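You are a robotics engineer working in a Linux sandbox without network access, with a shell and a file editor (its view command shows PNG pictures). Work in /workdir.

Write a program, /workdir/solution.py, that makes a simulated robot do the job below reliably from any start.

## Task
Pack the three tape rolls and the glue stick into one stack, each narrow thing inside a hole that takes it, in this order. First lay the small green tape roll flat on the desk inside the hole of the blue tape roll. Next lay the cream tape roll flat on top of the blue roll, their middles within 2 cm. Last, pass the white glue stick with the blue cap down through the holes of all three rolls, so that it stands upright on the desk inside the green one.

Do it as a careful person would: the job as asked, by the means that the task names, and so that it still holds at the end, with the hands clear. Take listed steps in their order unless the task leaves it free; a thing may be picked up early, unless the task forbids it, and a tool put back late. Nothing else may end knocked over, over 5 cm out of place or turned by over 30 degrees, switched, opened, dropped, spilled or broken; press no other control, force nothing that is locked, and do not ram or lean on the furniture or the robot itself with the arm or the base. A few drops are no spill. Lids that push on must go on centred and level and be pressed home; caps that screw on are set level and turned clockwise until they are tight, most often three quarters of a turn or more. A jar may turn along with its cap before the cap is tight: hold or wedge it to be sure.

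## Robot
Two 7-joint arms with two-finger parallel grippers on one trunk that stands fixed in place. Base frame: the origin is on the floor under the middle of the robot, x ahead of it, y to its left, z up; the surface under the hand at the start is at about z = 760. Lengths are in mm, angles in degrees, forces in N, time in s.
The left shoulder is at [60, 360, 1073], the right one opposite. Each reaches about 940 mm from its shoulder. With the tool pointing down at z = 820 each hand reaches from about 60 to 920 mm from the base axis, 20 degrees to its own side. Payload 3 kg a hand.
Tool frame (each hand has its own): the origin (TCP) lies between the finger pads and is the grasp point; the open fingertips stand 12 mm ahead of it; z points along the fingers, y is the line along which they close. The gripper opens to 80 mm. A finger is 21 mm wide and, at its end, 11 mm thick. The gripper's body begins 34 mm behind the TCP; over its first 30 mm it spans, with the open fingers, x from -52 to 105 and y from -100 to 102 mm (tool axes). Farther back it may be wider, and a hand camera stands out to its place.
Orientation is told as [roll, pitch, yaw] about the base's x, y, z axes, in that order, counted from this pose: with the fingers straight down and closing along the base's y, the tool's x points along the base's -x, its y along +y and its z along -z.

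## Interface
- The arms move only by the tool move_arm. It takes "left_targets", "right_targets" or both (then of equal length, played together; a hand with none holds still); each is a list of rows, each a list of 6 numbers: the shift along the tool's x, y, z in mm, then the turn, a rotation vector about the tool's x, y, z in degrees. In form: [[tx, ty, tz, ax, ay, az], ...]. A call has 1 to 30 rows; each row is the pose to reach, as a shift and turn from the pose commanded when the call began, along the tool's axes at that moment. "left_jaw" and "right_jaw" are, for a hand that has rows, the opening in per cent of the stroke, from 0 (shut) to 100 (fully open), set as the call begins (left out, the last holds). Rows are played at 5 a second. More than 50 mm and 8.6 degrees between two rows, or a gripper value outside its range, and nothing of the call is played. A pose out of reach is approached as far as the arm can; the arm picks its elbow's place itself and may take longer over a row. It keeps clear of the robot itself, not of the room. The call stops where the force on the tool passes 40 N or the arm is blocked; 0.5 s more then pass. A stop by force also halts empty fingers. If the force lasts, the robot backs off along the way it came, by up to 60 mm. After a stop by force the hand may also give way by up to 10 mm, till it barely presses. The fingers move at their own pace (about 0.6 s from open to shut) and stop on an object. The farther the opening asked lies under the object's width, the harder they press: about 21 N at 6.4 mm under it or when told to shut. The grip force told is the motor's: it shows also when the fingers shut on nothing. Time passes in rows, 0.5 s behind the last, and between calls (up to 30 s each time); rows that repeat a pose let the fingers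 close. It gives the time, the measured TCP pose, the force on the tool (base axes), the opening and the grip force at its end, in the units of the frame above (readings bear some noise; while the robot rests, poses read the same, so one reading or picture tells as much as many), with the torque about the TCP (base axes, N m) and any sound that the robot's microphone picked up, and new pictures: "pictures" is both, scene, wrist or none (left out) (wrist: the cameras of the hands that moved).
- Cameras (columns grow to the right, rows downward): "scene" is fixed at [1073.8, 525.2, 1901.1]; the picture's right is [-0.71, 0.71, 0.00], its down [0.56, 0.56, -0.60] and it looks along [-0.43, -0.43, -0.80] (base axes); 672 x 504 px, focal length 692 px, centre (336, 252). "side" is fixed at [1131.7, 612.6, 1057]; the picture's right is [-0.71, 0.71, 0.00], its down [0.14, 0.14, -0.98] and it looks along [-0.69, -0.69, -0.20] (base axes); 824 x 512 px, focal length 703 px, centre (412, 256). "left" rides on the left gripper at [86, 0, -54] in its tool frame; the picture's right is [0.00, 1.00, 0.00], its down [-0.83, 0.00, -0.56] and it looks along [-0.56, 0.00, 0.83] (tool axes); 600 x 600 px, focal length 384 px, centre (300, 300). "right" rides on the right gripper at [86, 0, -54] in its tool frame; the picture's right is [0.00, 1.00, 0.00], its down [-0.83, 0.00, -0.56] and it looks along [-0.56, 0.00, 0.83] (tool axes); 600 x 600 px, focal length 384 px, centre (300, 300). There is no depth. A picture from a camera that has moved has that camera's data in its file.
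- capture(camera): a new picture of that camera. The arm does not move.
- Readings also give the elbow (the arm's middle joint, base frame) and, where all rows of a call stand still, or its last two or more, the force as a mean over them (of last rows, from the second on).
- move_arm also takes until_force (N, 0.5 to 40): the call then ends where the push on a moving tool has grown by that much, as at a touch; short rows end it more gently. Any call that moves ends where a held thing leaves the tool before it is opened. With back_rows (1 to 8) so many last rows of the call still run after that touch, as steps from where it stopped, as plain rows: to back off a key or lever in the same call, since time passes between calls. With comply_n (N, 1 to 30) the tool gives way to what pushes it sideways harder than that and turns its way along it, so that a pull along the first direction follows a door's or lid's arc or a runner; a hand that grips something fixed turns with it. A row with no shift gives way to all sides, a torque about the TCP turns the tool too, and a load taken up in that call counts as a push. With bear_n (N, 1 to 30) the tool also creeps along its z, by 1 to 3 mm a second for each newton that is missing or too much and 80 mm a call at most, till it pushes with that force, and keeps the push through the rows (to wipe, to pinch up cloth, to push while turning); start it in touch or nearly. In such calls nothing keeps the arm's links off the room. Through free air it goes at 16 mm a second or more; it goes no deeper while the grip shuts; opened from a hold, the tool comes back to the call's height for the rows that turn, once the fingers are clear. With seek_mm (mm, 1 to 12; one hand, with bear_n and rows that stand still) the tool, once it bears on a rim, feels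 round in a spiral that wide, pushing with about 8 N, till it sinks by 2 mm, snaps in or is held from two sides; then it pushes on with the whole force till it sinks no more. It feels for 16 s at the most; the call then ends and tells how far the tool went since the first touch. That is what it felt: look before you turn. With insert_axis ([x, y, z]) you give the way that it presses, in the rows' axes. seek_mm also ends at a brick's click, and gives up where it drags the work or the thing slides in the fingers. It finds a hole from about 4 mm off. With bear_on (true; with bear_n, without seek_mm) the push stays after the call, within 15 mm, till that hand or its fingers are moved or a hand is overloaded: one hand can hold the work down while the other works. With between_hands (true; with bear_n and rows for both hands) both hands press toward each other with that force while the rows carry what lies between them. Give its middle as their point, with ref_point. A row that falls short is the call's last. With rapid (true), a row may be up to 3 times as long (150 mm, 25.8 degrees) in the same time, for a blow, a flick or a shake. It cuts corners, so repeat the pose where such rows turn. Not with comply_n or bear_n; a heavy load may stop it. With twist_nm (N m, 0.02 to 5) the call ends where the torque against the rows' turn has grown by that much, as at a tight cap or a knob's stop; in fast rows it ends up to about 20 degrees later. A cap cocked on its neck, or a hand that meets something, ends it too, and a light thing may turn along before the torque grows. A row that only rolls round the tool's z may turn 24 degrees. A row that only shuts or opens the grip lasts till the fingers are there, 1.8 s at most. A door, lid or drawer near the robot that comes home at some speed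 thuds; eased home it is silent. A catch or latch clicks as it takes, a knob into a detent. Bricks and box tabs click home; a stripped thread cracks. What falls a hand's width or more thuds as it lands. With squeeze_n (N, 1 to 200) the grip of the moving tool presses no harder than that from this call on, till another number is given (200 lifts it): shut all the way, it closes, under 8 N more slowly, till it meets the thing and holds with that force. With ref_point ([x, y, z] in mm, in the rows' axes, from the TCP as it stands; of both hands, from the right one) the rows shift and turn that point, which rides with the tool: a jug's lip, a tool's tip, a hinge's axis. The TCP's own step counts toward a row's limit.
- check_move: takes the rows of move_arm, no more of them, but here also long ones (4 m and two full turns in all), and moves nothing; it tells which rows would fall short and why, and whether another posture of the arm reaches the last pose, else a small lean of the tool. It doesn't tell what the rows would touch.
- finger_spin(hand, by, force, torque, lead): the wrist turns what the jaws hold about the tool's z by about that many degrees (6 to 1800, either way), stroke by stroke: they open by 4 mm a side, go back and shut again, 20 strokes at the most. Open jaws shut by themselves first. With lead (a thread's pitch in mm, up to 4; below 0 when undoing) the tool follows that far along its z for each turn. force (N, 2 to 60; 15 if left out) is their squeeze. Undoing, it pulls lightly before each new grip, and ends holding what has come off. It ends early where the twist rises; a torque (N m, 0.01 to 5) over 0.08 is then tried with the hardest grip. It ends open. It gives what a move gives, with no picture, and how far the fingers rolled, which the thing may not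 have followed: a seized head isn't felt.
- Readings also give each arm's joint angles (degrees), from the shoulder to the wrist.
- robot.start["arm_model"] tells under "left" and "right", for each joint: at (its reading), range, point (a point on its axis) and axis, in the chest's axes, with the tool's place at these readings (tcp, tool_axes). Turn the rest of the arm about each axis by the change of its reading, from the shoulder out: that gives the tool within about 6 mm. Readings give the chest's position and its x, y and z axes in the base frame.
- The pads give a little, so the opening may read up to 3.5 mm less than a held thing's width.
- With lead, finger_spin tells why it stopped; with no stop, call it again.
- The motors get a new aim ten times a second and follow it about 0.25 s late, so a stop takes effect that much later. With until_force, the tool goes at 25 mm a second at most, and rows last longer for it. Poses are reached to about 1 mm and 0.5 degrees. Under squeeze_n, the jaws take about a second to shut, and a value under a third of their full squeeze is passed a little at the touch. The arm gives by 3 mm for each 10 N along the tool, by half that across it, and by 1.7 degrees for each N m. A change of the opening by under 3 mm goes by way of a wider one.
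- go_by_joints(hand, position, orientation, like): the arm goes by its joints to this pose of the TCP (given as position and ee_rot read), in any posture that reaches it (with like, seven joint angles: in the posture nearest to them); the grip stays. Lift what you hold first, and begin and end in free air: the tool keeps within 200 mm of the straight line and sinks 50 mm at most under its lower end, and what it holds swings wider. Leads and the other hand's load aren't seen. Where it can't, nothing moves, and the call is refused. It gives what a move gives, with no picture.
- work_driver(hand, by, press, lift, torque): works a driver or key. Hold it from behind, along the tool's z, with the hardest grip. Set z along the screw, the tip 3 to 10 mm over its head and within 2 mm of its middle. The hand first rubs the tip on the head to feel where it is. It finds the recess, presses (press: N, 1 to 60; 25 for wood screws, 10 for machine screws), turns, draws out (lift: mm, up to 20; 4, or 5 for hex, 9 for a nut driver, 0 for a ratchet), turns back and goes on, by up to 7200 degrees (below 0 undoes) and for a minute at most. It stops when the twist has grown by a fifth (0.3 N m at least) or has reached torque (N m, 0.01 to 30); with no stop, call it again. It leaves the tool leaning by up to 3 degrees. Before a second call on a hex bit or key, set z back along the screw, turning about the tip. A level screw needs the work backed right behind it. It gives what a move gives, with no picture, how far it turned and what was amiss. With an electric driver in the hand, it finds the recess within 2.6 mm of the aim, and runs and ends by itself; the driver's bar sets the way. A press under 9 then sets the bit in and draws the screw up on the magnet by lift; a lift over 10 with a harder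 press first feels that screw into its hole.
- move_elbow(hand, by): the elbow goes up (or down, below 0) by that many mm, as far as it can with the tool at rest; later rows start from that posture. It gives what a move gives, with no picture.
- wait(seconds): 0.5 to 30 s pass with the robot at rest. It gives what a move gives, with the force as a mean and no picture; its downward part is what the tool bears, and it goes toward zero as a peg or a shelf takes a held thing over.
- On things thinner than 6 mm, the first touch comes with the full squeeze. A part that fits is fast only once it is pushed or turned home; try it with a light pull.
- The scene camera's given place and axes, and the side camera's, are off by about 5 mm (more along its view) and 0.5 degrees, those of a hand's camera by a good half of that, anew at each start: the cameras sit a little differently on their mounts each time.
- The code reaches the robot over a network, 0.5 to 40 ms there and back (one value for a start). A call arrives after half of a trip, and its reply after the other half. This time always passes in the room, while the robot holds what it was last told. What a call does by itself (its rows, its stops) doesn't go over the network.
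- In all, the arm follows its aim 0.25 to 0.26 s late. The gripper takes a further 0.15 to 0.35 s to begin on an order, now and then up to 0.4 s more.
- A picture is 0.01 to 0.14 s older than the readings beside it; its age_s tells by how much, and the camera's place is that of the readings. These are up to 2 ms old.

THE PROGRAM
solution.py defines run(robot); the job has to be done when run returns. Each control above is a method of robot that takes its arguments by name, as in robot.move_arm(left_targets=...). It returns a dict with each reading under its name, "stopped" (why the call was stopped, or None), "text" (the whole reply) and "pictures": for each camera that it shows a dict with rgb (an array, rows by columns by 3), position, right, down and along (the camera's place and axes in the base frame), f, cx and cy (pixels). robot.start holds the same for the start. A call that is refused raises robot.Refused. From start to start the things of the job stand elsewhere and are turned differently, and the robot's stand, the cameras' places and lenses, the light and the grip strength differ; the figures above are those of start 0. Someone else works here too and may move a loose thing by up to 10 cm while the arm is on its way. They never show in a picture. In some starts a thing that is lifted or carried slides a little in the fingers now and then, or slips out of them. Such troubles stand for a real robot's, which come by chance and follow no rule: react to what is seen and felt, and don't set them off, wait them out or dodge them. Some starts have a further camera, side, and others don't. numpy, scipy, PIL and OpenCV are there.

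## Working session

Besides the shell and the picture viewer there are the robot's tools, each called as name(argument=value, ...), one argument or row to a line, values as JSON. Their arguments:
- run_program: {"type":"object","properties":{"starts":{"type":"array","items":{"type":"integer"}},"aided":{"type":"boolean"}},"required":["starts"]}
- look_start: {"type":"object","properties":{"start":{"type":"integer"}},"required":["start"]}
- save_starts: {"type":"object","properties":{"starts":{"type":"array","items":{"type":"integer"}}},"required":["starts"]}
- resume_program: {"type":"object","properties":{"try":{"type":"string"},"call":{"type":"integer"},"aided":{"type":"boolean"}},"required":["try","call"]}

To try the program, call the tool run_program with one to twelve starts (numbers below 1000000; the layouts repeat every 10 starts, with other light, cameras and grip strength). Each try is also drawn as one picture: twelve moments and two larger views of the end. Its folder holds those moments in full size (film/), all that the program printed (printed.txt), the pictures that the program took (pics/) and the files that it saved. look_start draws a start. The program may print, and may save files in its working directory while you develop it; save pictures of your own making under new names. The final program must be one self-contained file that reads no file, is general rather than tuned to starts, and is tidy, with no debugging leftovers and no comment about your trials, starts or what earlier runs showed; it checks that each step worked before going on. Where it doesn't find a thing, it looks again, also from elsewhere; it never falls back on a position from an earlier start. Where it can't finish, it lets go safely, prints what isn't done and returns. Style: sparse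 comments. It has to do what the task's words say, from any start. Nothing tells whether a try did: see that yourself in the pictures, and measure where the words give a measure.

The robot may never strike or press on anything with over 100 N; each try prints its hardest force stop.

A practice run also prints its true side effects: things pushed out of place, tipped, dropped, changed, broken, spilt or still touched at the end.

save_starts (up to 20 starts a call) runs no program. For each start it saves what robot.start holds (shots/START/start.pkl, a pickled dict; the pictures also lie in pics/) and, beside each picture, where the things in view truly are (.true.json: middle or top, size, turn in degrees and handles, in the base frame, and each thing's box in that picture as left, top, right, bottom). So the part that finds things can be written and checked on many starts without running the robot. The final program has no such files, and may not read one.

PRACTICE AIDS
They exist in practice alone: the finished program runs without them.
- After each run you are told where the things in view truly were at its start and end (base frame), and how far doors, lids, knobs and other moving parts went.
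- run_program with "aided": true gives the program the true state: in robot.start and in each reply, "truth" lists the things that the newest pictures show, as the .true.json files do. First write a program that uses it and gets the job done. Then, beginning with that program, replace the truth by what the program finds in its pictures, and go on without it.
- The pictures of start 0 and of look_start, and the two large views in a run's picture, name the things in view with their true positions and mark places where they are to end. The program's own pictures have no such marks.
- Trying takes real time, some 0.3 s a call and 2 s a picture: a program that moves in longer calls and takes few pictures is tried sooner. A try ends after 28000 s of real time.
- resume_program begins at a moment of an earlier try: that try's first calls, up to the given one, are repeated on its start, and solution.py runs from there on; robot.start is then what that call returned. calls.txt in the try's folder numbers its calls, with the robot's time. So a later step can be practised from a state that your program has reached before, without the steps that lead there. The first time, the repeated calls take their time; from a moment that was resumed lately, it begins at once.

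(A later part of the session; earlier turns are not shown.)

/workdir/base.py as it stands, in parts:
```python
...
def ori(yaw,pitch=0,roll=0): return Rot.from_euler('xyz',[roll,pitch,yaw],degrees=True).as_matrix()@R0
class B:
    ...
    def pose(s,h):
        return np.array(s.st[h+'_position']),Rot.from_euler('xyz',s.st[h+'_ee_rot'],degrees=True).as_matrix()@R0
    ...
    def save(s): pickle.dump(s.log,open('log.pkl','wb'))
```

View /workdir/pics/a.png

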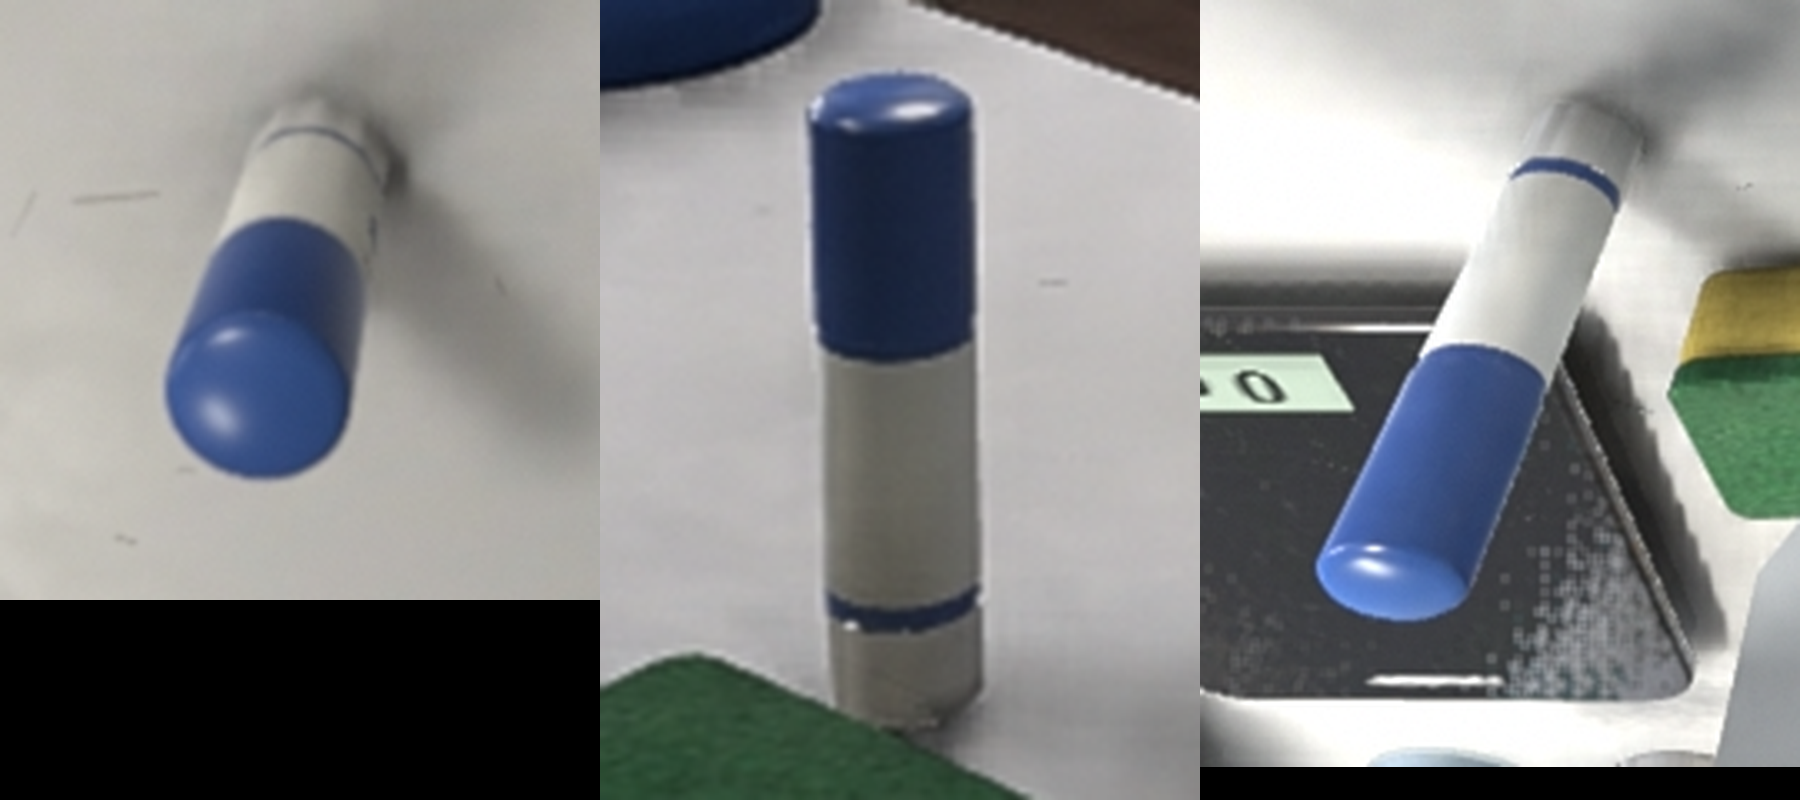

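```bash
cd /workdir; cat > p_vision.py <<'E'
"""Nest three tape rolls and a glue stick in one stack. Lengths in mm, angles in degrees."""
from collections import namedtuple

import cv2
import numpy as np
from scipy import ndimage
from scipy.optimize import least_squares
from scipy.spatial.transform import Rotation

DESK = 760.0
UP = np.array([0.0, 0.0, 1.0])
AREA = ((450.0, 930.0), (-760.0, 520.0))

Roll = namedtuple("Roll", "outer core hole height")
ROLLS = {
    "blue": Roll(55.5, 41.0, 38.0, 25.0),
    "cream": Roll(55.5, 41.0, 38.0, 25.0),
    "green": Roll(31.0, 20.5, 17.5, 19.0),
}
STICK_LENGTH, STICK_RADIUS, STICK_BAND = 97.0, 12.5, 16.0
CAP = ((58.0, 12.0), (93.0, 12.0), (95.5, 9.0), (97.0, 3.0))  # height and radius

# point: the middle of a roll's top face, or of the stick's foot
Pose = namedtuple("Pose", "point axis quality")


def unit(v):
    v = np.asarray(v, float)
    return v / np.maximum(np.linalg.norm(v, axis=-1, keepdims=True), 1e-9)


def apart(a, b):
    return float(np.hypot(a[0] - b[0], a[1] - b[1]))


def heading(angle):
    return np.array([np.cos(np.radians(angle)), np.sin(np.radians(angle)), 0.0])


def bearing(v):
    return float(np.degrees(np.arctan2(v[1], v[0])))


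def tilt(axis):
    return float(np.degrees(np.arccos(np.clip(axis[2], -1, 1))))


def spokes(axis, count):
    a = unit(np.cross(axis, np.eye(3)[np.argmin(np.abs(axis))]))
    t = np.linspace(0, 2 * np.pi, count, endpoint=False)[:, None]
    return np.cos(t) * a + np.sin(t) * np.cross(axis, a)


def ramp(x, low, high):
    return np.clip((x - low) / (high - low), 0, 1)


def turned(axis, slopes):
    a, b = spokes(axis, 4)[:2]
    return unit(axis + slopes[0] * a + slopes[1] * b)


class View:
    """A white-balanced picture with its camera's place."""

    def __init__(self, picture, origin=None, axes=None):
        self.origin = np.array(picture["position"], float) if origin is None else origin
        self.axes = camera_axes(picture) if axes is None else axes
        self.f = picture["f"]
        self.centre = np.array([picture["cx"], picture["cy"]])
        rgb = cv2.GaussianBlur(np.asarray(picture["rgb"], np.float32), (0, 0), 0.7)
        few = rgb[::4, ::4].reshape(-1, 3) + 1
        top = few.max(1)
        grey = few[(few.min(1) > 0.72 * top) & (top > min(np.median(top), 150)) & (top < 250)]
        if len(grey) > 100:
            rgb = rgb / np.median(grey / grey.mean(1, keepdims=True), axis=0)
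        r, g, b = rgb.transpose(2, 0, 1)
        light = rgb.mean(2) + 8
        yellow, red = ((r + g) / 2 - b) / light, (r - g) / light
        self.light = light / np.percentile(light[::4, ::4], 80)
        self.edge = {"blue": (b - r) / 100, "green": (g - r) / 60, "cream": -4 * yellow}
        self.paint = {
            "blue": ramp(np.minimum(b - r, 2 * (b - g)) / light, 0.25, 0.5),
            "green": ramp((g - np.maximum(r, b)) / light, 0.1, 0.25),
            "cream": ramp(yellow, 0.03, 0.08) * ramp(yellow, 0.36, 0.28)
            * ramp(red, 0.16, 0.1) * ramp(red, -0.09, -0.04) * ramp(self.light, 0.4, 0.6),
            "card": ramp(yellow, 0.16, 0.26) * ramp(red, -0.02, 0.04),
            "white": ramp(np.hypot(yellow, red), 0.22, 0.12) * ramp(self.light, 0.25, 0.45),
        }

    def project(self, points):
        d = (points - self.origin) @ self.axes
        return self.centre + self.f * d[..., :2] / np.maximum(d[..., 2:], 1e-3)

    def rays(self, pixels):
        flat = (pixels - self.centre) / self.f
        return np.concatenate([flat, np.ones_like(flat[..., :1])], -1) @ self.axes.T

    def on_plane(self, pixels, point, normal=UP):
        rays = self.rays(pixels)
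        return self.origin + rays * (((point - self.origin) @ normal) / (rays @ normal))[..., None]

    def shows(self, pixels):
        return np.all((pixels > 1) & (pixels < np.array(self.light.shape[::-1]) - 1), axis=-1)

    def read(self, image, pixels):
        return ndimage.map_coordinates(image, [pixels[..., 1] - 0.5, pixels[..., 0] - 0.5], order=1)

    def colour(self, name, points):
        return self.read(self.paint[name], self.project(points))

    def trace(self, name, start, end):
        """Where the colour rises most steeply on each line of pixels, and which rises are clear."""
        length = np.linalg.norm(end - start, axis=1)
        count = int(np.clip(4 * length.max(), 12, 240))
        line = start[:, None] + (end - start)[:, None] * np.linspace(0, 1, count)[:, None]
        step = np.maximum(length, 1e-3) / (count - 1)
        slope = ndimage.gaussian_filter1d(
            self.read(self.edge[name], line), 0.7 / np.median(step), axis=1, order=1, mode="nearest")
        rows, best = np.arange(len(line)), slope.argmax(1)
        rise = slope[rows, best] / step
        clear = (best > 0) & (best < count - 1) & self.shows(start) & self.shows(end)
        return line[rows, best], clear & (rise > max(0.02, 0.25 * np.percentile(rise, 80)))


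def camera_axes(picture):
    return Rotation.from_matrix(np.column_stack([picture[k] for k in ("right", "down", "along")])).as_matrix()


def grid(level, step, area=AREA):
    x, y = np.meshgrid(*(np.arange(low, high, step) for low, high in area), indexing="ij")
    return np.stack([x, y, np.full_like(x, level)], -1)


def peaks(score, least, count):
    tops = np.argwhere((score == ndimage.maximum_filter(score, 11)) & (score > least))
    return sorted(map(tuple, tops), key=lambda at: -score[at])[:count]


def roll_guesses(view, name, level, area):
    """Places on that level where a ring of tape surrounds a card core."""
    roll, step = ROLLS[name], 2.0
    points = grid(level, step, area)
    span = np.arange(-64, 65, step)
    radius = np.hypot(*np.meshgrid(span, span))

    def share(image, low, high):
        ring = ((radius >= low) & (radius <= high)).astype(np.float32)
        return cv2.filter2D(image, -1, ring / ring.sum(), borderType=cv2.BORDER_CONSTANT)

    tape, card = view.colour(name, points), view.colour("card", points)
    score = (share(tape, roll.core + 1, roll.outer - 1) - share(tape, roll.hole / 2, roll.core - 1)) \
        * (0.3 + share(card, roll.hole - 1, roll.core))
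    return [points[at] for at in peaks(score, 0.06, 3)]


def fit_roll(view, name, point, axis=UP, free=False):
    """Fit the seam between core and tape; gives the pose and the seam's pixels, or None."""
    roll, count = ROLLS[name], 96

    def unpack(x):
        if free:
            return point + x[:3], turned(axis, x[3:] / 50), roll.core
        return point + [x[0], x[1], 0], axis, roll.core + x[2]

    def misses(x, pixels):
        middle, normal, radius = unpack(x)
        return np.linalg.norm(view.on_plane(pixels, middle, normal) - middle, axis=1) - radius

    x = np.zeros(5 if free else 3)
    grain = np.linalg.norm(point - view.origin) / view.f
    for reach in (9, 6, 3, 2):
        middle, normal, radius = unpack(x)
        out, reach = spokes(normal, count), max(reach, 2.5 * grain)
        pixels, clear = view.trace(
            name, view.project(middle + out * (radius - reach)), view.project(middle + out * (radius + reach)))
        if clear.sum() < 0.3 * count:
            return None
        pixels = pixels[clear]
        x = least_squares(lambda v: np.r_[misses(v, pixels), 0.02 * v], x,
                          loss="cauchy", f_scale=reach / 6, max_nfev=20).x
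    middle, normal, radius = unpack(x)
    pixels = pixels[np.abs(misses(x, pixels)) < 0.4 + 0.6 * grain]
    out = spokes(normal, count)
    tape = view.colour(name, middle + out * (radius + 5)).mean()
    card = view.colour("card", middle + out * (radius - 1.5)).mean()
    if len(pixels) < 0.4 * count or tape < 0.35 or card < 0.25 or abs(radius / roll.core - 1) > 0.3:
        return None
    return Pose(middle, normal, len(pixels) / count), radius, pixels


def find_roll(view, name, rest=DESK, area=AREA):
    """The best fit of a roll that lies flat on the level rest."""
    fits = [fit_roll(view, name, guess) for guess in roll_guesses(view, name, rest + ROLLS[name].height, area)]
    return max(filter(None, fits), key=lambda fit: fit[0].quality, default=None)


def cap_outline(view, foot, axis):
    out = spokes(axis, 32)
    pixels = view.project(np.concatenate([foot + h * axis + r * out for h, r in CAP]))
    corners = pixels[cv2.convexHull(pixels.astype(np.float32), returnPoints=False)[:, 0]]
    sides = np.roll(corners, -1, 0) - corners
    return corners, sides, unit(sides[:, ::-1] * [1, -1])


def fit_stick(view, unpack, size, reaches=(8, 5, 3, 2)):
    """Fit the cap's outline; unpack turns size numbers into the stick's foot and axis."""
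    count = 80

    def misses(x, pixels):
        corners, _, normals = cap_outline(view, *unpack(x))
        return (pixels @ normals.T - (corners * normals).sum(1)).max(1) * grain

    x = np.zeros(size)
    foot, axis = unpack(x)
    grain = np.linalg.norm(foot + 75 * axis - view.origin) / view.f
    for reach in reaches:
        corners, sides, normals = cap_outline(view, *unpack(x))
        ends = np.cumsum(np.linalg.norm(sides, axis=1))
        along = (np.arange(count) + 0.5) / count * ends[-1]
        k = np.searchsorted(ends, along)
        rim = corners[k] + sides[k] - unit(sides[k]) * (ends[k] - along)[:, None]
        span = normals[k] * max(reach / grain, 2.5)
        pixels, clear = view.trace("blue", rim + span, rim - span)
        if clear.sum() < 0.3 * count:
            return None
        pixels = pixels[clear]
        x = least_squares(lambda v: np.r_[misses(v, pixels), 0.02 * v], x,
                          loss="cauchy", f_scale=reach / 6, max_nfev=20, diff_step=None).x
    foot, axis = unpack(x)
    quality = np.sum(np.abs(misses(x, pixels)) < 0.5 + 0.6 * grain) / count
    if quality < 0.45 or stick_likeness(view, foot, axis) < 0.3:
        return None
    return Pose(foot, axis, quality)


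def stick_likeness(view, foot, axis):
    """How well the side that faces the camera shows a blue cap on a white body."""
    sight = unit(view.origin - foot - 60 * axis)
    side = unit(np.cross(axis, sight))
    front = np.cross(side, axis) * STICK_RADIUS

    def mean(name, heights, offsets):
        return np.mean([view.colour(name, foot + h * axis + o) for h in heights for o in offsets], axis=0)

    face = [front, 0.7 * (front + side * STICK_RADIUS), 0.7 * (front - side * STICK_RADIUS)]
    beside = mean("blue", (70, 85), [side * 19, side * -19])
    return mean("blue", (64, 76, 88), face) * (0.2 + mean("white", (26, 40, 52), face)) * (1 - 0.7 * beside)


def find_upright(view, area=AREA):
    feet = grid(DESK, 3.0, area)
    score = stick_likeness(view, feet, UP)
    fits = [fit_stick(view, lambda x, foot=feet[at]: (foot + [x[0], x[1], 0], UP), 2) for at in peaks(score, 0.4, 4)]
    return max(filter(None, fits), key=lambda fit: fit.quality, default=None)
E
sed -i 's/foot + h \* axis + o) for h/np.atleast_2d(foot + h * axis + o)) for h/' p_vision.py
cat > t2.py <<'E'
import pickle,time,numpy as np
import p_vision as V
from p_vision import *
R0=np.diag([-1.,1,-1])
M=np.array([[0,-.8265,-.563],[1,0,0],[0,-.563,.8265]])
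views=[]
for tag,h,cmd,t in pickle.load(open('runs/003_start0/log.pkl','rb')):
    p=t['pictures'][h]
    tp=np.array(t[h+'_position']);R=Rotation.from_euler('xyz',t[h+'_ee_rot'],degrees=True).as_matrix()@R0
    v=View(p,tp+R@[86,0,-54]+R@M@[-3.86,.49,-1.05],R@M)
    t0=time.time();f=find_upright(v);t1=time.time();g=find_roll(v,'green')
    print(tag,f and (f.point.round(1),f.quality),g and (g[0].point.round(1),g[0].quality,round(g[1],2)),round(t1-t0,2),round(time.time()-t1,2))
    if f and f.quality>.8: views.append(v)
def res(x):
    V.CAP=((x[2],x[3]),(x[4],x[3]),(x[5],9.),(97,3.))
    out=[]
    for v,px in zip(views,PX):
        c,_,n=cap_outline(v,np.array([x[0],x[1],760]),UP)
        out.append((px@n.T-(c*n).sum(1)).max(1))
    return np.concatenate(out)
x=np.array([777,155,58,12,93,95.5])
for it in range(3):
    PX=[]
    V.CAP=((x[2],x[3]),(x[4],x[3]),(x[5],9.),(97,3.))
    for v in views:
        corners,sides,normals=cap_outline(v,np.array([x[0],x[1],760]),UP)
        ends = np.cumsum(np.linalg.norm(sides, axis=1));along = (np.arange(80) + 0.5) / 80 * ends[-1]
        k = np.searchsorted(ends, along);rim = corners[k] + sides[k] - unit(sides[k]) * (ends[k] - along)[:, None]
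        px,cl=v.trace('blue',rim+normals[k]*5,rim-normals[k]*5);PX.append(px[cl])
    s=least_squares(res,x,loss='cauchy',f_scale=.5);x=s.x;print(x.round(2),np.median(abs(s.fun)))
E
python3 t2.py
```

```text
cal (array([779.3, 154.3, 760. ]), np.float64(0.7875)) (array([626.1, 286.1, 779. ]), 1.0, np.float64(20.58)) 0.57 0.29
cal (array([780.8, 153.2, 760. ]), np.float64(0.55)) (array([626.4, 285.7, 779. ]), 1.0, np.float64(20.6)) 0.58 0.25
cal (array([779.9, 154.1, 760. ]), np.float64(0.5125)) (array([626.1, 286. , 779. ]), 1.0, np.float64(20.54)) 0.51 0.25
cal (array([779.1, 153.6, 760. ]), np.float64(0.5375)) (array([625.9, 286. , 779. ]), 1.0, np.float64(20.49)) 0.46 0.34
cal None (array([625.9, 285.8, 779. ]), 1.0, np.float64(20.52)) 0.29 0.25
cal None (array([625.9, 285.9, 779. ]), 1.0, np.float64(20.57)) 0.56 0.4
cal None (array([626. , 286.1, 779. ]), 1.0, np.float64(20.46)) 0.48 0.42
cal (array([779.2, 153.8, 760. ]), np.float64(0.4875)) (array([625.8, 286.1, 779. ]), 1.0, np.float64(20.5)) 0.79 0.35
cal (array([779.7, 152.7, 760. ]), np.float64(0.55)) (array([626. , 285.9, 779. ]), 1.0, np.float64(20.57)) 0.57 0.34
cal (array([779.8, 152.8, 760. ]), np.float64(0.5)) (array([625.9, 285.9, 779. ]), 1.0, np.float64(20.56)) 0.58 0.34
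cal (array([778.5, 154.4, 760. ]), np.float64(0.825)) (array([625.8, 285.9, 779. ]), 1.0, np.float64(20.55)) 0.79 0.42
 None None 0.22 0.26
 None (array([625.2, 286.3, 779. ]), 0.6875, np.float64(20.39)) 0.19 0.23
 None None 0.12 0.21
 None (array([625.6, 285.8, 779. ]), 0.6875, np.float64(20.41)) 0.12 0.16
 None None 0.17 0.24
 None (array([626.2, 285.8, 779. ]), 0.6979166666666666, np.float64(20.42)) 0.19 0.18
 None None 0.14 0.27
 None (array([626.6, 285.6, 779. ]), 0.6875, np.float64(20.43)) 0.14 0.18
 None None 0.17 0.28
 None (array([626.5, 286.6, 779. ]), 0.6979166666666666, np.float64(20.33)) 0.16 0.22
 None None 0.2 0.31
 None (array([626.5, 285.7, 779. ]), 0.6979166666666666, np.float64(20.39)) 0.18 0.22
[740.1  175.07  88.61  10.53 118.02 119.69] 0.1530099360069812
[745.36 172.19  84.45  10.83 114.62 116.53] 0.11504084768785106
[740.73 174.72  88.08  10.57 117.58 119.28] 0.13408570854539903
```

```bash
cd /workdir; sed -i 's/f.quality>.8/f.quality>.4/; s/^x=np.array(\[777,155,58,12,93,95.5\])/x=np.array([777,155,58,12,93,95.5]);views=views[:1]+views[2:3]+views[4:]/; s/normals\[k\]\*5/normals[k]*9/g' t2.py; cat >> t2.py <<'E'
def res2(y): return res(np.r_[777,155,y])
s=least_squares(res2,x[2:],loss='cauchy',f_scale=.5);print(s.x.round(2),np.median(abs(s.fun)))
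E
python3 t2.py | tail -4
```

```text
[776.81 155.14  60.02  12.46  95.28  97.89] 0.2905875854034434
[776.77 155.16  60.04  12.46  95.26  97.91] 0.36846342451946157
[776.78 155.15  60.03  12.46  95.28  97.91] 0.37379068026160667
[59.88 12.46 95.17 97.8 ] 0.3205167606482746
```

save_starts(
  starts=[20,21,22,23,24,25,26,27,28,29,30,31,32,33,34,35,36,37,38,39],
)

```text
shots/20: start.pkl, pics/000_scene.true.json, pics/000_right.true.json, pics/000_left.true.json, pics/000_side.true.json
shots/21: start.pkl, pics/000_scene.true.json, pics/000_right.true.json, pics/000_left.true.json, pics/000_side.true.json
shots/22: start.pkl, pics/000_scene.true.json, pics/000_right.true.json, pics/000_left.true.json, pics/000_side.true.json
shots/23: start.pkl, pics/000_scene.true.json, pics/000_right.true.json, pics/000_left.true.json, pics/000_side.true.json
shots/24: start.pkl, pics/000_scene.true.json, pics/000_right.true.json, pics/000_left.true.json, pics/000_side.true.json
shots/25: start.pkl, pics/000_scene.true.json, pics/000_right.true.json, pics/000_left.true.json, pics/000_side.true.json
shots/26: start.pkl, pics/000_scene.true.json, pics/000_right.true.json, pics/000_left.true.json, pics/000_side.true.json
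shots/27: start.pkl, pics/000_scene.true.json, pics/000_right.true.json, pics/000_left.true.json, pics/000_side.true.json
shots/28: start.pkl, pics/000_scene.true.json, pics/000_right.true.json, pics/000_left.true.json, pics/000_side.true.json
shots/29: start.pkl, pics/000_scene.true.json, pics/000_right.true.json, pics/000_left.true.json, pics/000_side.true.json
shots/30: start.pkl, pics/000_scene.true.json, pics/000_right.true.json, pics/000_left.true.json, pics/000_side.true.json
shots/31: start.pkl, pics/000_scene.true.json, pics/000_right.true.json, pics/000_left.true.json, pics/000_side.true.json
shots/32: start.pkl, pics/000_scene.true.json, pics/000_right.true.json, pics/000_left.true.json, pics/000_side.true.json
shots/33: start.pkl, pics/000_scene.true.json, pics/000_right.true.json, pics/000_left.true.json, pics/000_side.true.json
shots/34: start.pkl, pics/000_scene.true.json, pics/000_right.true.json, pics/000_left.true.json, pics/000_side.true.json
shots/35: start.pkl, pics/000_scene.true.json, pics/000_right.true.json, pics/000_left.true.json, pics/000_side.true.json
shots/36: start.pkl, pics/000_scene.true.json, pics/000_right.true.json, pics/000_left.true.json, pics/000_side.true.json
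shots/37: start.pkl, pics/000_scene.true.json, pics/000_right.true.json, pics/000_left.true.json, pics/000_side.true.json
shots/38: start.pkl, pics/000_scene.true.json, pics/000_right.true.json, pics/000_left.true.json, pics/000_side.true.json
shots/39: start.pkl, pics/000_scene.true.json, pics/000_right.true.json, pics/000_left.true.json, pics/000_side.true.json
```

save_starts(
  starts=[40,41,42,43,44,45,46,47,48,49,50,51,52,53,54,55,56,57,58,59],
)

```text
shots/40: start.pkl, pics/000_scene.true.json, pics/000_right.true.json, pics/000_left.true.json, pics/000_side.true.json
shots/41: start.pkl, pics/000_scene.true.json, pics/000_right.true.json, pics/000_left.true.json, pics/000_side.true.json
shots/42: start.pkl, pics/000_scene.true.json, pics/000_right.true.json, pics/000_left.true.json, pics/000_side.true.json
shots/43: start.pkl, pics/000_scene.true.json, pics/000_right.true.json, pics/000_left.true.json, pics/000_side.true.json
shots/44: start.pkl, pics/000_scene.true.json, pics/000_right.true.json, pics/000_left.true.json, pics/000_side.true.json
shots/45: start.pkl, pics/000_scene.true.json, pics/000_right.true.json, pics/000_left.true.json, pics/000_side.true.json
shots/46: start.pkl, pics/000_scene.true.json, pics/000_right.true.json, pics/000_left.true.json, pics/000_side.true.json
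shots/47: start.pkl, pics/000_scene.true.json, pics/000_right.true.json, pics/000_left.true.json, pics/000_side.true.json
shots/48: start.pkl, pics/000_scene.true.json, pics/000_right.true.json, pics/000_left.true.json, pics/000_side.true.json
shots/49: start.pkl, pics/000_scene.true.json, pics/000_right.true.json, pics/000_left.true.json, pics/000_side.true.json
shots/50: start.pkl, pics/000_scene.true.json, pics/000_right.true.json, pics/000_left.true.json, pics/000_side.true.json
shots/51: start.pkl, pics/000_scene.true.json, pics/000_right.true.json, pics/000_left.true.json, pics/000_side.true.json
shots/52: start.pkl, pics/000_scene.true.json, pics/000_right.true.json, pics/000_left.true.json, pics/000_side.true.json
shots/53: start.pkl, pics/000_scene.true.json, pics/000_right.true.json, pics/000_left.true.json, pics/000_side.true.json
shots/54: start.pkl, pics/000_scene.true.json, pics/000_right.true.json, pics/000_left.true.json, pics/000_side.true.json
shots/55: start.pkl, pics/000_scene.true.json, pics/000_right.true.json, pics/000_left.true.json, pics/000_side.true.json
shots/56: start.pkl, pics/000_scene.true.json, pics/000_right.true.json, pics/000_left.true.json, pics/000_side.true.json
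shots/57: start.pkl, pics/000_scene.true.json, pics/000_right.true.json, pics/000_left.true.json, pics/000_side.true.json
shots/58: start.pkl, pics/000_scene.true.json, pics/000_right.true.json, pics/000_left.true.json, pics/000_side.true.json
shots/59: start.pkl, pics/000_scene.true.json, pics/000_right.true.json, pics/000_left.true.json, pics/000_side.true.json
```

```bash
cd /workdir; sed -i 's/^CAP = .*/CAP = ((60.0, 12.4), (95.0, 12.4), (97.0, 10.0), (97.5, 3.0))  # height and radius/' p_vision.py; cat > t3.py <<'E'
import pickle,time,json,sys,numpy as np
from p_vision import *
def truth(s):
    T={}
    for c in ('scene','side','left','right'):
        try: th=json.load(open(f'shots/{s}/pics/000_{c}.true.json'))['things']
        except FileNotFoundError: continue
        for t in th:
            if t['name']=='masking tape': T['blue' if t['yaw']==-90 else 'cream']=t['centre']
            if t['name']=='insulating tape': T['green']=t['centre']
            if t['name']=='glue stick': T['stick']=t['centre']
    return T
if __name__=='__main__':
  stat={}
  for s in range(int(sys.argv[1]),int(sys.argv[2])):
    d=pickle.load(open(f'shots/{s}/start.pkl','rb'));T=truth(s)
    for c in ('scene','left','right'):
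        v=View(d['pictures'][c])
        for n in T:
            if n=='stick': f=find_upright(v); pts=np.array(T[n])+[[0,0,-40],[0,0,50]]; r=0
            else:
                f=find_roll(v,n); r=f and f[1]/ROLLS[n].core; f=f and f[0]; pts=np.array(T[n])+[0,0,12]+spokes(UP,8)*ROLLS[n].core
            vis=v.shows(v.project(pts)).mean()
            e=f and apart(f.point,T[n])
            k='miss' if f is None else 'ok' if e<(25 if c=='scene' else 12) else 'FALSE'
            if k=='miss' and vis<1: k='out'
            stat.setdefault((c=='scene',n,k),[]).append(f.quality if f else 0)
            if k in('FALSE','miss'): print(s,c,n,k,T[n],f and (f.point.round(),round(f.quality,2),round(r,2)))
  for k in sorted(stat): print(k,len(stat[k]),np.round(np.percentile(stat[k],[0,10,50,100]),2))
E
(OMP_NUM_THREADS=1 python3 t3.py 0 30 > o1.txt &  OMP_NUM_THREADS=1 python3 t3.py 30 60 > o2.txt; wait); cat o1.txt o2.txt
```

```text
0 scene green miss [626.0, 286.0, 769.0] None
0 scene blue miss [620.0, -161.0, 772.0] None
1 scene green miss [541.0, 46.0, 769.0] None
1 scene blue miss [597.0, -82.0, 772.0] None
2 scene green miss [621.0, 50.0, 769.0] None
2 scene blue miss [654.0, -85.0, 772.0] None
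2 right blue miss [654.0, -85.0, 772.0] None
3 scene green miss [694.0, 62.0, 769.0] None
3 scene blue miss [615.0, -159.0, 772.0] None
3 left blue miss [615.0, -159.0, 772.0] None
3 right blue miss [615.0, -159.0, 772.0] None
4 scene green miss [768.0, 1.0, 769.0] None
4 scene blue miss [706.0, -219.0, 772.0] None
4 right blue miss [706.0, -219.0, 772.0] None
5 scene green miss [677.0, 127.0, 769.0] None
5 scene blue miss [658.0, -139.0, 772.0] None
5 right blue miss [658.0, -139.0, 772.0] None
6 scene green miss [551.0, -36.0, 769.0] None
6 scene blue miss [689.0, -143.0, 772.0] None
6 right blue miss [689.0, -143.0, 772.0] None
7 scene green miss [762.0, 67.0, 769.0] None
7 scene blue miss [656.0, -267.0, 772.0] None
7 right blue miss [656.0, -267.0, 772.0] None
8 scene green miss [541.0, 117.0, 769.0] None
8 scene blue miss [585.0, -19.0, 772.0] None
8 left blue miss [585.0, -19.0, 772.0] None
9 scene blue miss [734.0, -50.0, 772.0] None
9 left green miss [735.0, 220.0, 769.0] None
9 left blue miss [734.0, -50.0, 772.0] None
9 right blue miss [734.0, -50.0, 772.0] None
10 scene green miss [626.0, 286.0, 769.0] None
10 scene blue miss [620.0, -161.0, 772.0] None
10 right blue miss [620.0, -161.0, 772.0] None
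11 scene green miss [541.0, 46.0, 769.0] None
11 scene blue miss [597.0, -82.0, 772.0] None
11 right blue miss [597.0, -82.0, 772.0] None
12 scene green miss [621.0, 50.0, 769.0] None
12 scene blue miss [654.0, -85.0, 772.0] None
12 right blue miss [654.0, -85.0, 772.0] None
13 scene blue miss [615.0, -159.0, 772.0] None
14 scene green miss [768.0, 1.0, 769.0] None
14 scene blue miss [706.0, -219.0, 772.0] None
14 right blue miss [706.0, -219.0, 772.0] None
15 scene green miss [677.0, 127.0, 769.0] None
15 scene blue miss [658.0, -139.0, 772.0] None
15 right blue miss [658.0, -139.0, 772.0] None
16 scene blue miss [689.0, -143.0, 772.0] None
16 left stick miss [540.0, 147.0, 808.0] None
16 right blue miss [689.0, -143.0, 772.0] None
17 scene green miss [762.0, 67.0, 769.0] None
17 scene blue miss [656.0, -267.0, 772.0] None
17 right blue miss [656.0, -267.0, 772.0] None
18 scene green miss [541.0, 117.0, 769.0] None
18 scene blue miss [585.0, -19.0, 772.0] None
19 scene green miss [735.0, 220.0, 769.0] None
19 scene blue miss [734.0, -50.0, 772.0] None
19 right blue miss [734.0, -50.0, 772.0] None
20 scene cream FALSE [619.0, -430.0, 772.0] (array([ 596., -399.,  785.]), 0.72, np.float64(0.92))
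20 scene blue miss [620.0, -161.0, 772.0] None
21 scene green miss [541.0, 46.0, 769.0] None
21 scene blue miss [597.0, -82.0, 772.0] None
21 right blue miss [597.0, -82.0, 772.0] None
22 scene green miss [621.0, 50.0, 769.0] None
22 scene blue miss [654.0, -85.0, 772.0] None
22 right blue miss [654.0, -85.0, 772.0] None
23 scene green miss [694.0, 62.0, 769.0] None
23 scene blue miss [615.0, -159.0, 772.0] None
23 right blue miss [615.0, -159.0, 772.0] None
24 scene green miss [768.0, 1.0, 769.0] None
24 scene blue miss [706.0, -219.0, 772.0] None
24 right blue miss [706.0, -219.0, 772.0] None
25 scene green miss [677.0, 127.0, 769.0] None
25 scene blue miss [658.0, -139.0, 772.0] None
25 right blue miss [658.0, -139.0, 772.0] None
26 scene green miss [551.0, -36.0, 769.0] None
26 scene blue miss [689.0, -143.0, 772.0] None
26 right blue miss [689.0, -143.0, 772.0] None
27 scene green miss [762.0, 67.0, 769.0] None
27 scene blue miss [656.0, -267.0, 772.0] None
27 right blue miss [656.0, -267.0, 772.0] None
28 scene green miss [541.0, 117.0, 769.0] None
28 scene blue miss [585.0, -19.0, 772.0] None
28 left blue miss [585.0, -19.0, 772.0] None
29 scene green miss [735.0, 220.0, 769.0] None
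29 scene blue miss [734.0, -50.0, 772.0] None
29 right blue miss [734.0, -50.0, 772.0] None
(False, 'blue', 'miss') 27 [0. 0. 0. 0.]
(False, 'blue', 'ok') 3 [0.45 0.53 0.85 1.  ]
(False, 'blue', 'out') 30 [0. 0. 0. 0.]
(False, 'cream', 'ok') 30 [0.73 0.76 0.89 1.  ]
(False, 'cream', 'out') 30 [0. 0. 0. 0.]
(False, 'green', 'miss') 1 [0. 0. 0. 0.]
(False, 'green', 'ok') 26 [0.45 0.65 1.   1.  ]
(False, 'green', 'out') 33 [0. 0. 0. 0.]
(False, 'stick', 'miss') 1 [0. 0. 0. 0.]
(False, 'stick', 'ok') 24 [0.46 0.55 0.94 1.  ]
(False, 'stick', 'out') 35 [0. 0. 0. 0.]
(True, 'blue', 'miss') 30 [0. 0. 0. 0.]
(True, 'cream', 'FALSE') 1 [0.72 0.72 0.72 0.72]
(True, 'cream', 'ok') 29 [0.57 0.6  0.66 1.  ]
(True, 'green', 'miss') 26 [0. 0. 0. 0.]
(True, 'green', 'ok') 4 [1. 1. 1. 1.]
(True, 'stick', 'ok') 30 [0.48 0.49 0.75 1.  ]
30 scene green miss [626.0, 286.0, 769.0] None
30 scene blue miss [620.0, -161.0, 772.0] None
30 right blue miss [620.0, -161.0, 772.0] None
31 scene green miss [541.0, 46.0, 769.0] None
31 scene blue miss [597.0, -82.0, 772.0] None
31 right blue miss [597.0, -82.0, 772.0] None
32 scene green miss [621.0, 50.0, 769.0] None
32 scene blue miss [654.0, -85.0, 772.0] None
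32 left blue miss [654.0, -85.0, 772.0] None
33 scene green miss [694.0, 62.0, 769.0] None
33 scene blue miss [615.0, -159.0, 772.0] None
34 scene green miss [768.0, 1.0, 769.0] None
34 scene blue miss [706.0, -219.0, 772.0] None
34 left green miss [768.0, 1.0, 769.0] None
34 right blue miss [706.0, -219.0, 772.0] None
35 scene green miss [677.0, 127.0, 769.0] None
35 scene blue miss [658.0, -139.0, 772.0] None
35 right blue miss [658.0, -139.0, 772.0] None
36 scene green miss [551.0, -36.0, 769.0] None
36 scene blue miss [689.0, -143.0, 772.0] None
36 right blue miss [689.0, -143.0, 772.0] None
37 scene green miss [762.0, 67.0, 769.0] None
37 scene blue miss [656.0, -267.0, 772.0] None
37 right blue miss [656.0, -267.0, 772.0] None
38 scene green miss [541.0, 117.0, 769.0] None
38 scene cream miss [600.0, -455.0, 772.0] None
38 scene blue miss [585.0, -19.0, 772.0] None
39 scene green miss [735.0, 220.0, 769.0] None
39 scene blue miss [734.0, -50.0, 772.0] None
39 left green miss [735.0, 220.0, 769.0] None
39 left blue miss [734.0, -50.0, 772.0] None
39 right blue miss [734.0, -50.0, 772.0] None
40 scene green miss [626.0, 286.0, 769.0] None
40 scene blue miss [620.0, -161.0, 772.0] None
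40 right blue miss [620.0, -161.0, 772.0] None
41 scene green miss [541.0, 46.0, 769.0] None
41 scene blue miss [597.0, -82.0, 772.0] None
42 scene green miss [621.0, 50.0, 769.0] None
42 scene blue miss [654.0, -85.0, 772.0] None
42 right blue miss [654.0, -85.0, 772.0] None
43 scene green miss [694.0, 62.0, 769.0] None
43 scene blue miss [615.0, -159.0, 772.0] None
43 left green miss [694.0, 62.0, 769.0] None
43 left blue miss [615.0, -159.0, 772.0] None
43 right blue miss [615.0, -159.0, 772.0] None
44 scene green miss [768.0, 1.0, 769.0] None
44 scene blue miss [706.0, -219.0, 772.0] None
44 left green miss [768.0, 1.0, 769.0] None
44 right green miss [768.0, 1.0, 769.0] None
44 right blue miss [706.0, -219.0, 772.0] None
45 scene green miss [677.0, 127.0, 769.0] None
45 scene blue miss [658.0, -139.0, 772.0] None
45 right blue miss [658.0, -139.0, 772.0] None
46 scene green miss [551.0, -36.0, 769.0] None
46 scene blue miss [689.0, -143.0, 772.0] None
46 left stick miss [540.0, 147.0, 808.0] None
46 right blue miss [689.0, -143.0, 772.0] None
47 scene cream FALSE [652.0, -483.0, 772.0] (array([ 641., -513.,  785.]), 0.67, np.float64(0.97))
47 scene blue miss [656.0, -267.0, 772.0] None
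47 right blue miss [656.0, -267.0, 772.0] None
48 scene green miss [541.0, 117.0, 769.0] None
48 scene blue miss [585.0, -19.0, 772.0] None
49 scene blue miss [734.0, -50.0, 772.0] None
49 left green miss [735.0, 220.0, 769.0] None
49 left blue miss [734.0, -50.0, 772.0] None
49 right blue miss [734.0, -50.0, 772.0] None
50 scene green miss [626.0, 286.0, 769.0] None
50 scene blue miss [620.0, -161.0, 772.0] None
50 right blue miss [620.0, -161.0, 772.0] None
51 scene green miss [541.0, 46.0, 769.0] None
51 scene blue miss [597.0, -82.0, 772.0] None
51 left stick miss [583.0, 178.0, 808.0] None
51 right blue miss [597.0, -82.0, 772.0] None
52 scene green miss [621.0, 50.0, 769.0] None
52 scene blue miss [654.0, -85.0, 772.0] None
52 scene stick miss [701.0, 289.0, 808.0] None
52 right blue miss [654.0, -85.0, 772.0] None
53 scene green miss [694.0, 62.0, 769.0] None
53 scene blue miss [615.0, -159.0, 772.0] None
53 right blue miss [615.0, -159.0, 772.0] None
54 scene green miss [768.0, 1.0, 769.0] None
54 scene blue miss [706.0, -219.0, 772.0] None
54 scene stick miss [783.0, 158.0, 808.0] None
54 left green miss [768.0, 1.0, 769.0] None
54 right blue miss [706.0, -219.0, 772.0] None
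55 scene green miss [677.0, 127.0, 769.0] None
55 scene blue miss [658.0, -139.0, 772.0] None
55 right blue miss [658.0, -139.0, 772.0] None
56 scene blue miss [689.0, -143.0, 772.0] None
56 right blue miss [689.0, -143.0, 772.0] None
57 scene blue miss [656.0, -267.0, 772.0] None
57 right blue miss [656.0, -267.0, 772.0] None
58 scene green miss [541.0, 117.0, 769.0] None
58 scene blue miss [585.0, -19.0, 772.0] None
58 left blue miss [585.0, -19.0, 772.0] None
59 scene green miss [735.0, 220.0, 769.0] None
59 scene blue miss [734.0, -50.0, 772.0] None
59 left green miss [735.0, 220.0, 769.0] None
59 right blue miss [734.0, -50.0, 772.0] None
(False, 'blue', 'miss') 29 [0. 0. 0. 0.]
(False, 'blue', 'ok') 1 [0.77 0.77 0.77 0.77]
(False, 'blue', 'out') 30 [0. 0. 0. 0.]
(False, 'cream', 'ok') 30 [0.59 0.78 0.87 1.  ]
(False, 'cream', 'out') 30 [0. 0. 0. 0.]
(False, 'green', 'miss') 8 [0. 0. 0. 0.]
(False, 'green', 'ok') 25 [0.53 0.59 1.   1.  ]
(False, 'green', 'out') 27 [0. 0. 0. 0.]
(False, 'stick', 'miss') 2 [0. 0. 0. 0.]
(False, 'stick', 'ok') 28 [0.49 0.61 0.89 1.  ]
(False, 'stick', 'out') 30 [0. 0. 0. 0.]
(True, 'blue', 'miss') 30 [0. 0. 0. 0.]
(True, 'cream', 'FALSE') 1 [0.67 0.67 0.67 0.67]
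(True, 'cream', 'miss') 1 [0. 0. 0. 0.]
(True, 'cream', 'ok') 28 [0.58 0.62 0.7  0.97]
(True, 'green', 'miss') 26 [0. 0. 0. 0.]
(True, 'green', 'ok') 4 [1. 1. 1. 1.]
(True, 'stick', 'miss') 2 [0. 0. 0. 0.]
(True, 'stick', 'ok') 28 [0.48 0.49 0.65 1.  ]
```

```bash
cd /workdir; cat > t4.py <<'E'
import pickle,numpy as np
from p_vision import *
from t3 import truth
for s,c,n in [(2,'right','blue'),(3,'left','blue'),(7,'right','blue'),(0,'scene','blue'),(0,'scene','green'),(34,'left','green'),(2,'right','cream'),(0,'right','cream'),(20,'scene','cream')]:
    d=pickle.load(open(f'shots/{s}/start.pkl','rb'));T=truth(s);v=View(d['pictures'][c])
    g=roll_guesses(v,n,760+ROLLS[n].height,AREA);print(s,c,n,T[n],g)
    out=spokes(UP,96);r=ROLLS[n]
    import p_vision
    if g:
        m=g[0]
        print('  card',[round(v.colour('card',m+out*(r.core+k)).mean(),2) for k in range(-6,7,2)])
        print('  tape',[round(v.colour(n,m+out*(r.core+k)).mean(),2) for k in range(-6,7,2)])
E
python3 t4.py | sed 's/np.float32//g'
```

```text
2 right blue [654.0, -85.0, 772.0] [array([648., -88., 785.]), array([ 862., -342.,  785.])]
  card [(0.47), (0.49), (0.41), (0.23), (0.01), (0.0), (0.0)]
  tape [(0.0), (0.1), (0.34), (0.49), (0.62), (0.76), (0.97)]
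3 left blue [615.0, -159.0, 772.0] [array([ 614., -154.,  785.]), array([838., 236., 785.]), array([ 704., -128.,  785.])]
  card [(0.56), (0.63), (0.46), (0.12), (0.0), (0.0), (0.0)]
  tape [(0.0), (0.0), (0.22), (0.51), (0.72), (0.99), (1.0)]
7 right blue [656.0, -267.0, 772.0] [array([ 648., -268.,  785.]), array([ 542., -278.,  785.])]
  card [(0.55), (0.53), (0.4), (0.21), (0.01), (0.0), (0.0)]
  tape [(0.0), (0.07), (0.33), (0.48), (0.62), (0.77), (0.96)]
0 scene blue [620.0, -161.0, 772.0] [array([ 612., -172.,  785.])]
  card [(0.39), (0.4), (0.32), (0.14), (0.02), (0.0), (0.0)]
  tape [(0.0), (0.02), (0.19), (0.39), (0.54), (0.67), (0.83)]
0 scene green [626.0, 286.0, 769.0] [array([620., 274., 779.]), array([896., 188., 779.]), array([836., 270., 779.])]
  card [(0.34), (0.52), (0.39), (0.15), (0.01), (0.0), (0.0)]
  tape [(0.0), (0.0), (0.12), (0.41), (0.61), (0.85), (0.99)]
34 left green [768.0, 1.0, 769.0] [array([766.,   2., 779.]), array([904., 172., 779.]), array([882., 170., 779.])]
  card [(0.71), (0.72), (0.45), (0.08), (0.0), (0.0), (0.0)]
  tape [(0.0), (0.0), (0.01), (0.38), (0.86), (1.0), (1.0)]
2 right cream [603.0, -345.0, 772.0] [array([ 600., -342.,  785.]), array([ 534., -406.,  785.]), array([ 534., -274.,  785.])]
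  card [(0.5), (0.69), (0.49), (0.22), (0.02), (0.0), (0.0)]
  tape [(0.49), (0.62), (0.82), (0.98), (1.0), (1.0), (1.0)]
0 right cream [619.0, -430.0, 772.0] [array([ 616., -426.,  785.]), array([ 574., -340.,  785.])]
  card [(0.49), (0.69), (0.54), (0.25), (0.03), (0.0), (0.0)]
  tape [(0.39), (0.56), (0.67), (0.89), (0.82), (0.64), (0.63)]
20 scene cream [619.0, -430.0, 772.0] [array([ 594., -394.,  785.]), array([ 500., -406.,  785.]), array([ 490., -352.,  785.])]
  card [(0.59), (0.52), (0.41), (0.27), (0.12), (0.03), (0.01)]
  tape [(0.58), (0.65), (0.79), (0.92), (0.98), (1.0), (1.0)]
```

```bash
cd /workdir; python3 - <<'E'
s=open('p_vision.py').read()
s=s.replace('''    score = (share(tape, roll.core + 1, roll.outer - 1) - share(tape, roll.hole / 2, roll.core - 1)) \\
        * (0.3 + share(card, roll.hole - 1, roll.core))
''','''    score = (share(tape, roll.core + 1, roll.outer - 2) - share(tape, roll.core - 9, roll.core - 1)) \\
        * (0.3 + share(card, roll.hole - 2, roll.core))
''')
s=s.replace('''    card = view.colour("card", middle + out * (radius - 1.5)).mean()
    if len(pixels) < 0.4 * count or tape < 0.35 or card < 0.25 or abs(radius / roll.core - 1) > 0.3:''','''    card = max(view.colour("card", middle + out * (radius - inset)).mean() for inset in (1.5, 3, 5))
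    if len(pixels) < 0.4 * count or tape < 0.35 or card < 0.12 or abs(radius / roll.core - 1) > 0.3:''')
open('p_vision.py','w').write(s)
E
sed -i "s/25 if c=='scene'/45 if c=='scene'/" t3.py
(OMP_NUM_THREADS=1 python3 t3.py 0 30 > o1.txt &  OMP_NUM_THREADS=1 python3 t3.py 30 60 > o2.txt; wait); cat o1.txt o2.txt
```

```text
16 left stick miss [540.0, 147.0, 808.0] None
18 scene blue miss [585.0, -19.0, 772.0] None
24 scene blue miss [706.0, -219.0, 772.0] None
27 scene blue miss [656.0, -267.0, 772.0] None
(False, 'blue', 'ok') 37 [0.45 0.62 1.   1.  ]
(False, 'blue', 'out') 23 [0. 0. 0. 0.]
(False, 'cream', 'ok') 30 [0.73 0.77 0.89 1.  ]
(False, 'cream', 'out') 30 [0. 0. 0. 0.]
(False, 'green', 'ok') 30 [0.44 0.49 1.   1.  ]
(False, 'green', 'out') 30 [0. 0. 0. 0.]
(False, 'stick', 'miss') 1 [0. 0. 0. 0.]
(False, 'stick', 'ok') 24 [0.46 0.55 0.94 1.  ]
(False, 'stick', 'out') 35 [0. 0. 0. 0.]
(True, 'blue', 'miss') 3 [0. 0. 0. 0.]
(True, 'blue', 'ok') 27 [1. 1. 1. 1.]
(True, 'cream', 'ok') 30 [0.56 0.6  0.67 1.  ]
(True, 'green', 'ok') 30 [1. 1. 1. 1.]
(True, 'stick', 'ok') 30 [0.48 0.49 0.75 1.  ]
38 scene cream miss [600.0, -455.0, 772.0] None
41 scene blue miss [597.0, -82.0, 772.0] None
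44 right green miss [768.0, 1.0, 769.0] None
46 left stick miss [540.0, 147.0, 808.0] None
51 left stick miss [583.0, 178.0, 808.0] None
52 scene stick miss [701.0, 289.0, 808.0] None
54 scene stick miss [783.0, 158.0, 808.0] None
(False, 'blue', 'ok') 38 [0.45 0.52 1.   1.  ]
(False, 'blue', 'out') 22 [0. 0. 0. 0.]
(False, 'cream', 'ok') 30 [0.59 0.77 0.86 1.  ]
(False, 'cream', 'out') 30 [0. 0. 0. 0.]
(False, 'green', 'miss') 1 [0. 0. 0. 0.]
(False, 'green', 'ok') 33 [0.53 0.65 1.   1.  ]
(False, 'green', 'out') 26 [0. 0. 0. 0.]
(False, 'stick', 'miss') 2 [0. 0. 0. 0.]
(False, 'stick', 'ok') 28 [0.49 0.61 0.89 1.  ]
(False, 'stick', 'out') 30 [0. 0. 0. 0.]
(True, 'blue', 'miss') 1 [0. 0. 0. 0.]
(True, 'blue', 'ok') 29 [1. 1. 1. 1.]
(True, 'cream', 'miss') 1 [0. 0. 0. 0.]
(True, 'cream', 'ok') 29 [0.58 0.6  0.7  0.97]
(True, 'green', 'ok') 30 [1. 1. 1. 1.]
(True, 'stick', 'miss') 2 [0. 0. 0. 0.]
(True, 'stick', 'ok') 28 [0.48 0.49 0.65 1.  ]
```

```bash
cd /workdir; cat base.py > solution.py; cat >> solution.py <<'E'
SH={'left':np.array([60,360.]),'right':np.array([60,-360.])}
def run(robot):
    b=B(robot); last={}
    T0=b.T('masking'); 
    known={}
    def update(show=''):
        m=b.T('masking')
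        for t in b.st['truth']:
            n={'insulating tape':'green','glue stick':'stick'}.get(t['name'])
            if t['name']=='masking tape':
                if 'blue' not in known or 'cream' not in known: n='blue' if t['yaw']==-90 else 'cream'
                else: n='blue' if abs(t['yaw']-known['blue']['yaw'])+np.linalg.norm(np.subtract(t['centre'],known['blue']['centre']))<=min(abs(u['yaw']-known['blue']['yaw'])+np.linalg.norm(np.subtract(u['centre'],known['blue']['centre'])) for u in m) and (len(m)==2 or np.linalg.norm(np.subtract(t['centre'],known['blue']['centre']))<110) else 'cream'
            if n:
                if n in known and (t['centre']!=known[n]['centre'] or t['tilt']!=known[n]['tilt']):
                    print('      TRUE',n,t['centre'],t['yaw'],t['tilt'],'rel',np.round(np.array(t['centre'])-b.pose(show)[0]) if show else '')
                known[n]=t
    update()
    def C(n): return np.array(known[n]['centre'])
    def go(h,*a,**k):
        r=b.go(h,*a,**k); update(h); return r
    def ok(h,p): return np.linalg.norm(p[:2]-SH[h])<797
    def park(h):
        p=b.cmd[h][0]; go(h,[p[0],p[1],max(p[2],930)]); go(h,[480,380 if h=='left' else -520,980],ori(0),step=45)
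    def yawfor(h,p,n):
        if n=='stick': return 0
        best=None
        az=np.degrees(np.arctan2(p[1]-SH[h][1],p[0]-60)); lo,hi=(az-195,az+105) if h=='left' else (az-105,az+195)
        for y in sorted(range(-170,171,10),key=abs):
            if not lo<y<hi: continue
            q=ori(y).T@(C('stick')-p); d=np.hypot(max(-52-q[0],q[0]-105,0),max(abs(q[1])-102,0))
            if best is None or min(d,35)>best[0]: best=(min(d,35),y)
        return best[1]
    def carry(h,n,dest):
        park('left' if h=='right' else 'right')
        for k in range(3):
            p=C(n); y=yawfor(h,p,n); off=ori(y)[:,1]*47*(n=='cream')*(1 if p[1]<-360 else -1); sg=(1 if p[1]<-360 else -1)
            go(h,[*(p+off)[:2],900],ori(y),jaw={'green':0,'cream':60,'stick':70}[n],pictures='both',tag='over '+n)
            if np.linalg.norm(C(n)-p)<3: break
        z={'green':777,'cream':777,'stick':835}[n]
        go(h,[*(p+off)[:2],z+35])
        go(h,[*(p+off)[:2],z],until_force=5,step=5,tag='down')
        go(h,jaw=18 if n=='green' else 0,hold=3,tag='grip',pictures='wrist')
        go(h,[*(p+off)[:2],900],step=20,tag='lift',pictures='wrist')
        for k in range(3):
            d=dest(); y=yawfor(h,d,n); off=ori(y)[:,1]*47*(n=='cream')*sg
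            go(h,[*(d+off)[:2],900],ori(y),step=25,pictures='both',tag='carry')
            if np.linalg.norm(dest()-d)<3: break
        go(h,[*(d+off)[:2],z+(30 if n=='green' else 45 if n=='cream' else 30)],step=20,pictures='wrist')
        go(h,[*(d+off)[:2],z-10],until_force=3,step=4,tag='place')
        go(h,jaw={'green':0,'cream':50,'stick':60}[n],hold=3,tag='open')
        go(h,[*(d+off)[:2],910],step=20,pictures='wrist',tag='up')
    for n in ('green','cream','stick'):
        dest=(lambda:C('green')) if n=='stick' else (lambda:C('blue'))
        hs=[h for h in SH if ok(h,C(n)) and ok(h,dest())]
        if not hs:
            h=min(SH,key=lambda h:np.linalg.norm(C(n)[:2]-SH[h]))
            carry(h,n,lambda:np.array([640.,-20,760])); hs=[k for k in SH if k!=h]
        carry(min(hs,key=lambda h:max(np.linalg.norm(C(n)[:2]-SH[h]),np.linalg.norm(dest()[:2]-SH[h]))),n,dest)
    b.save()
E
```

```text
(no output)
```

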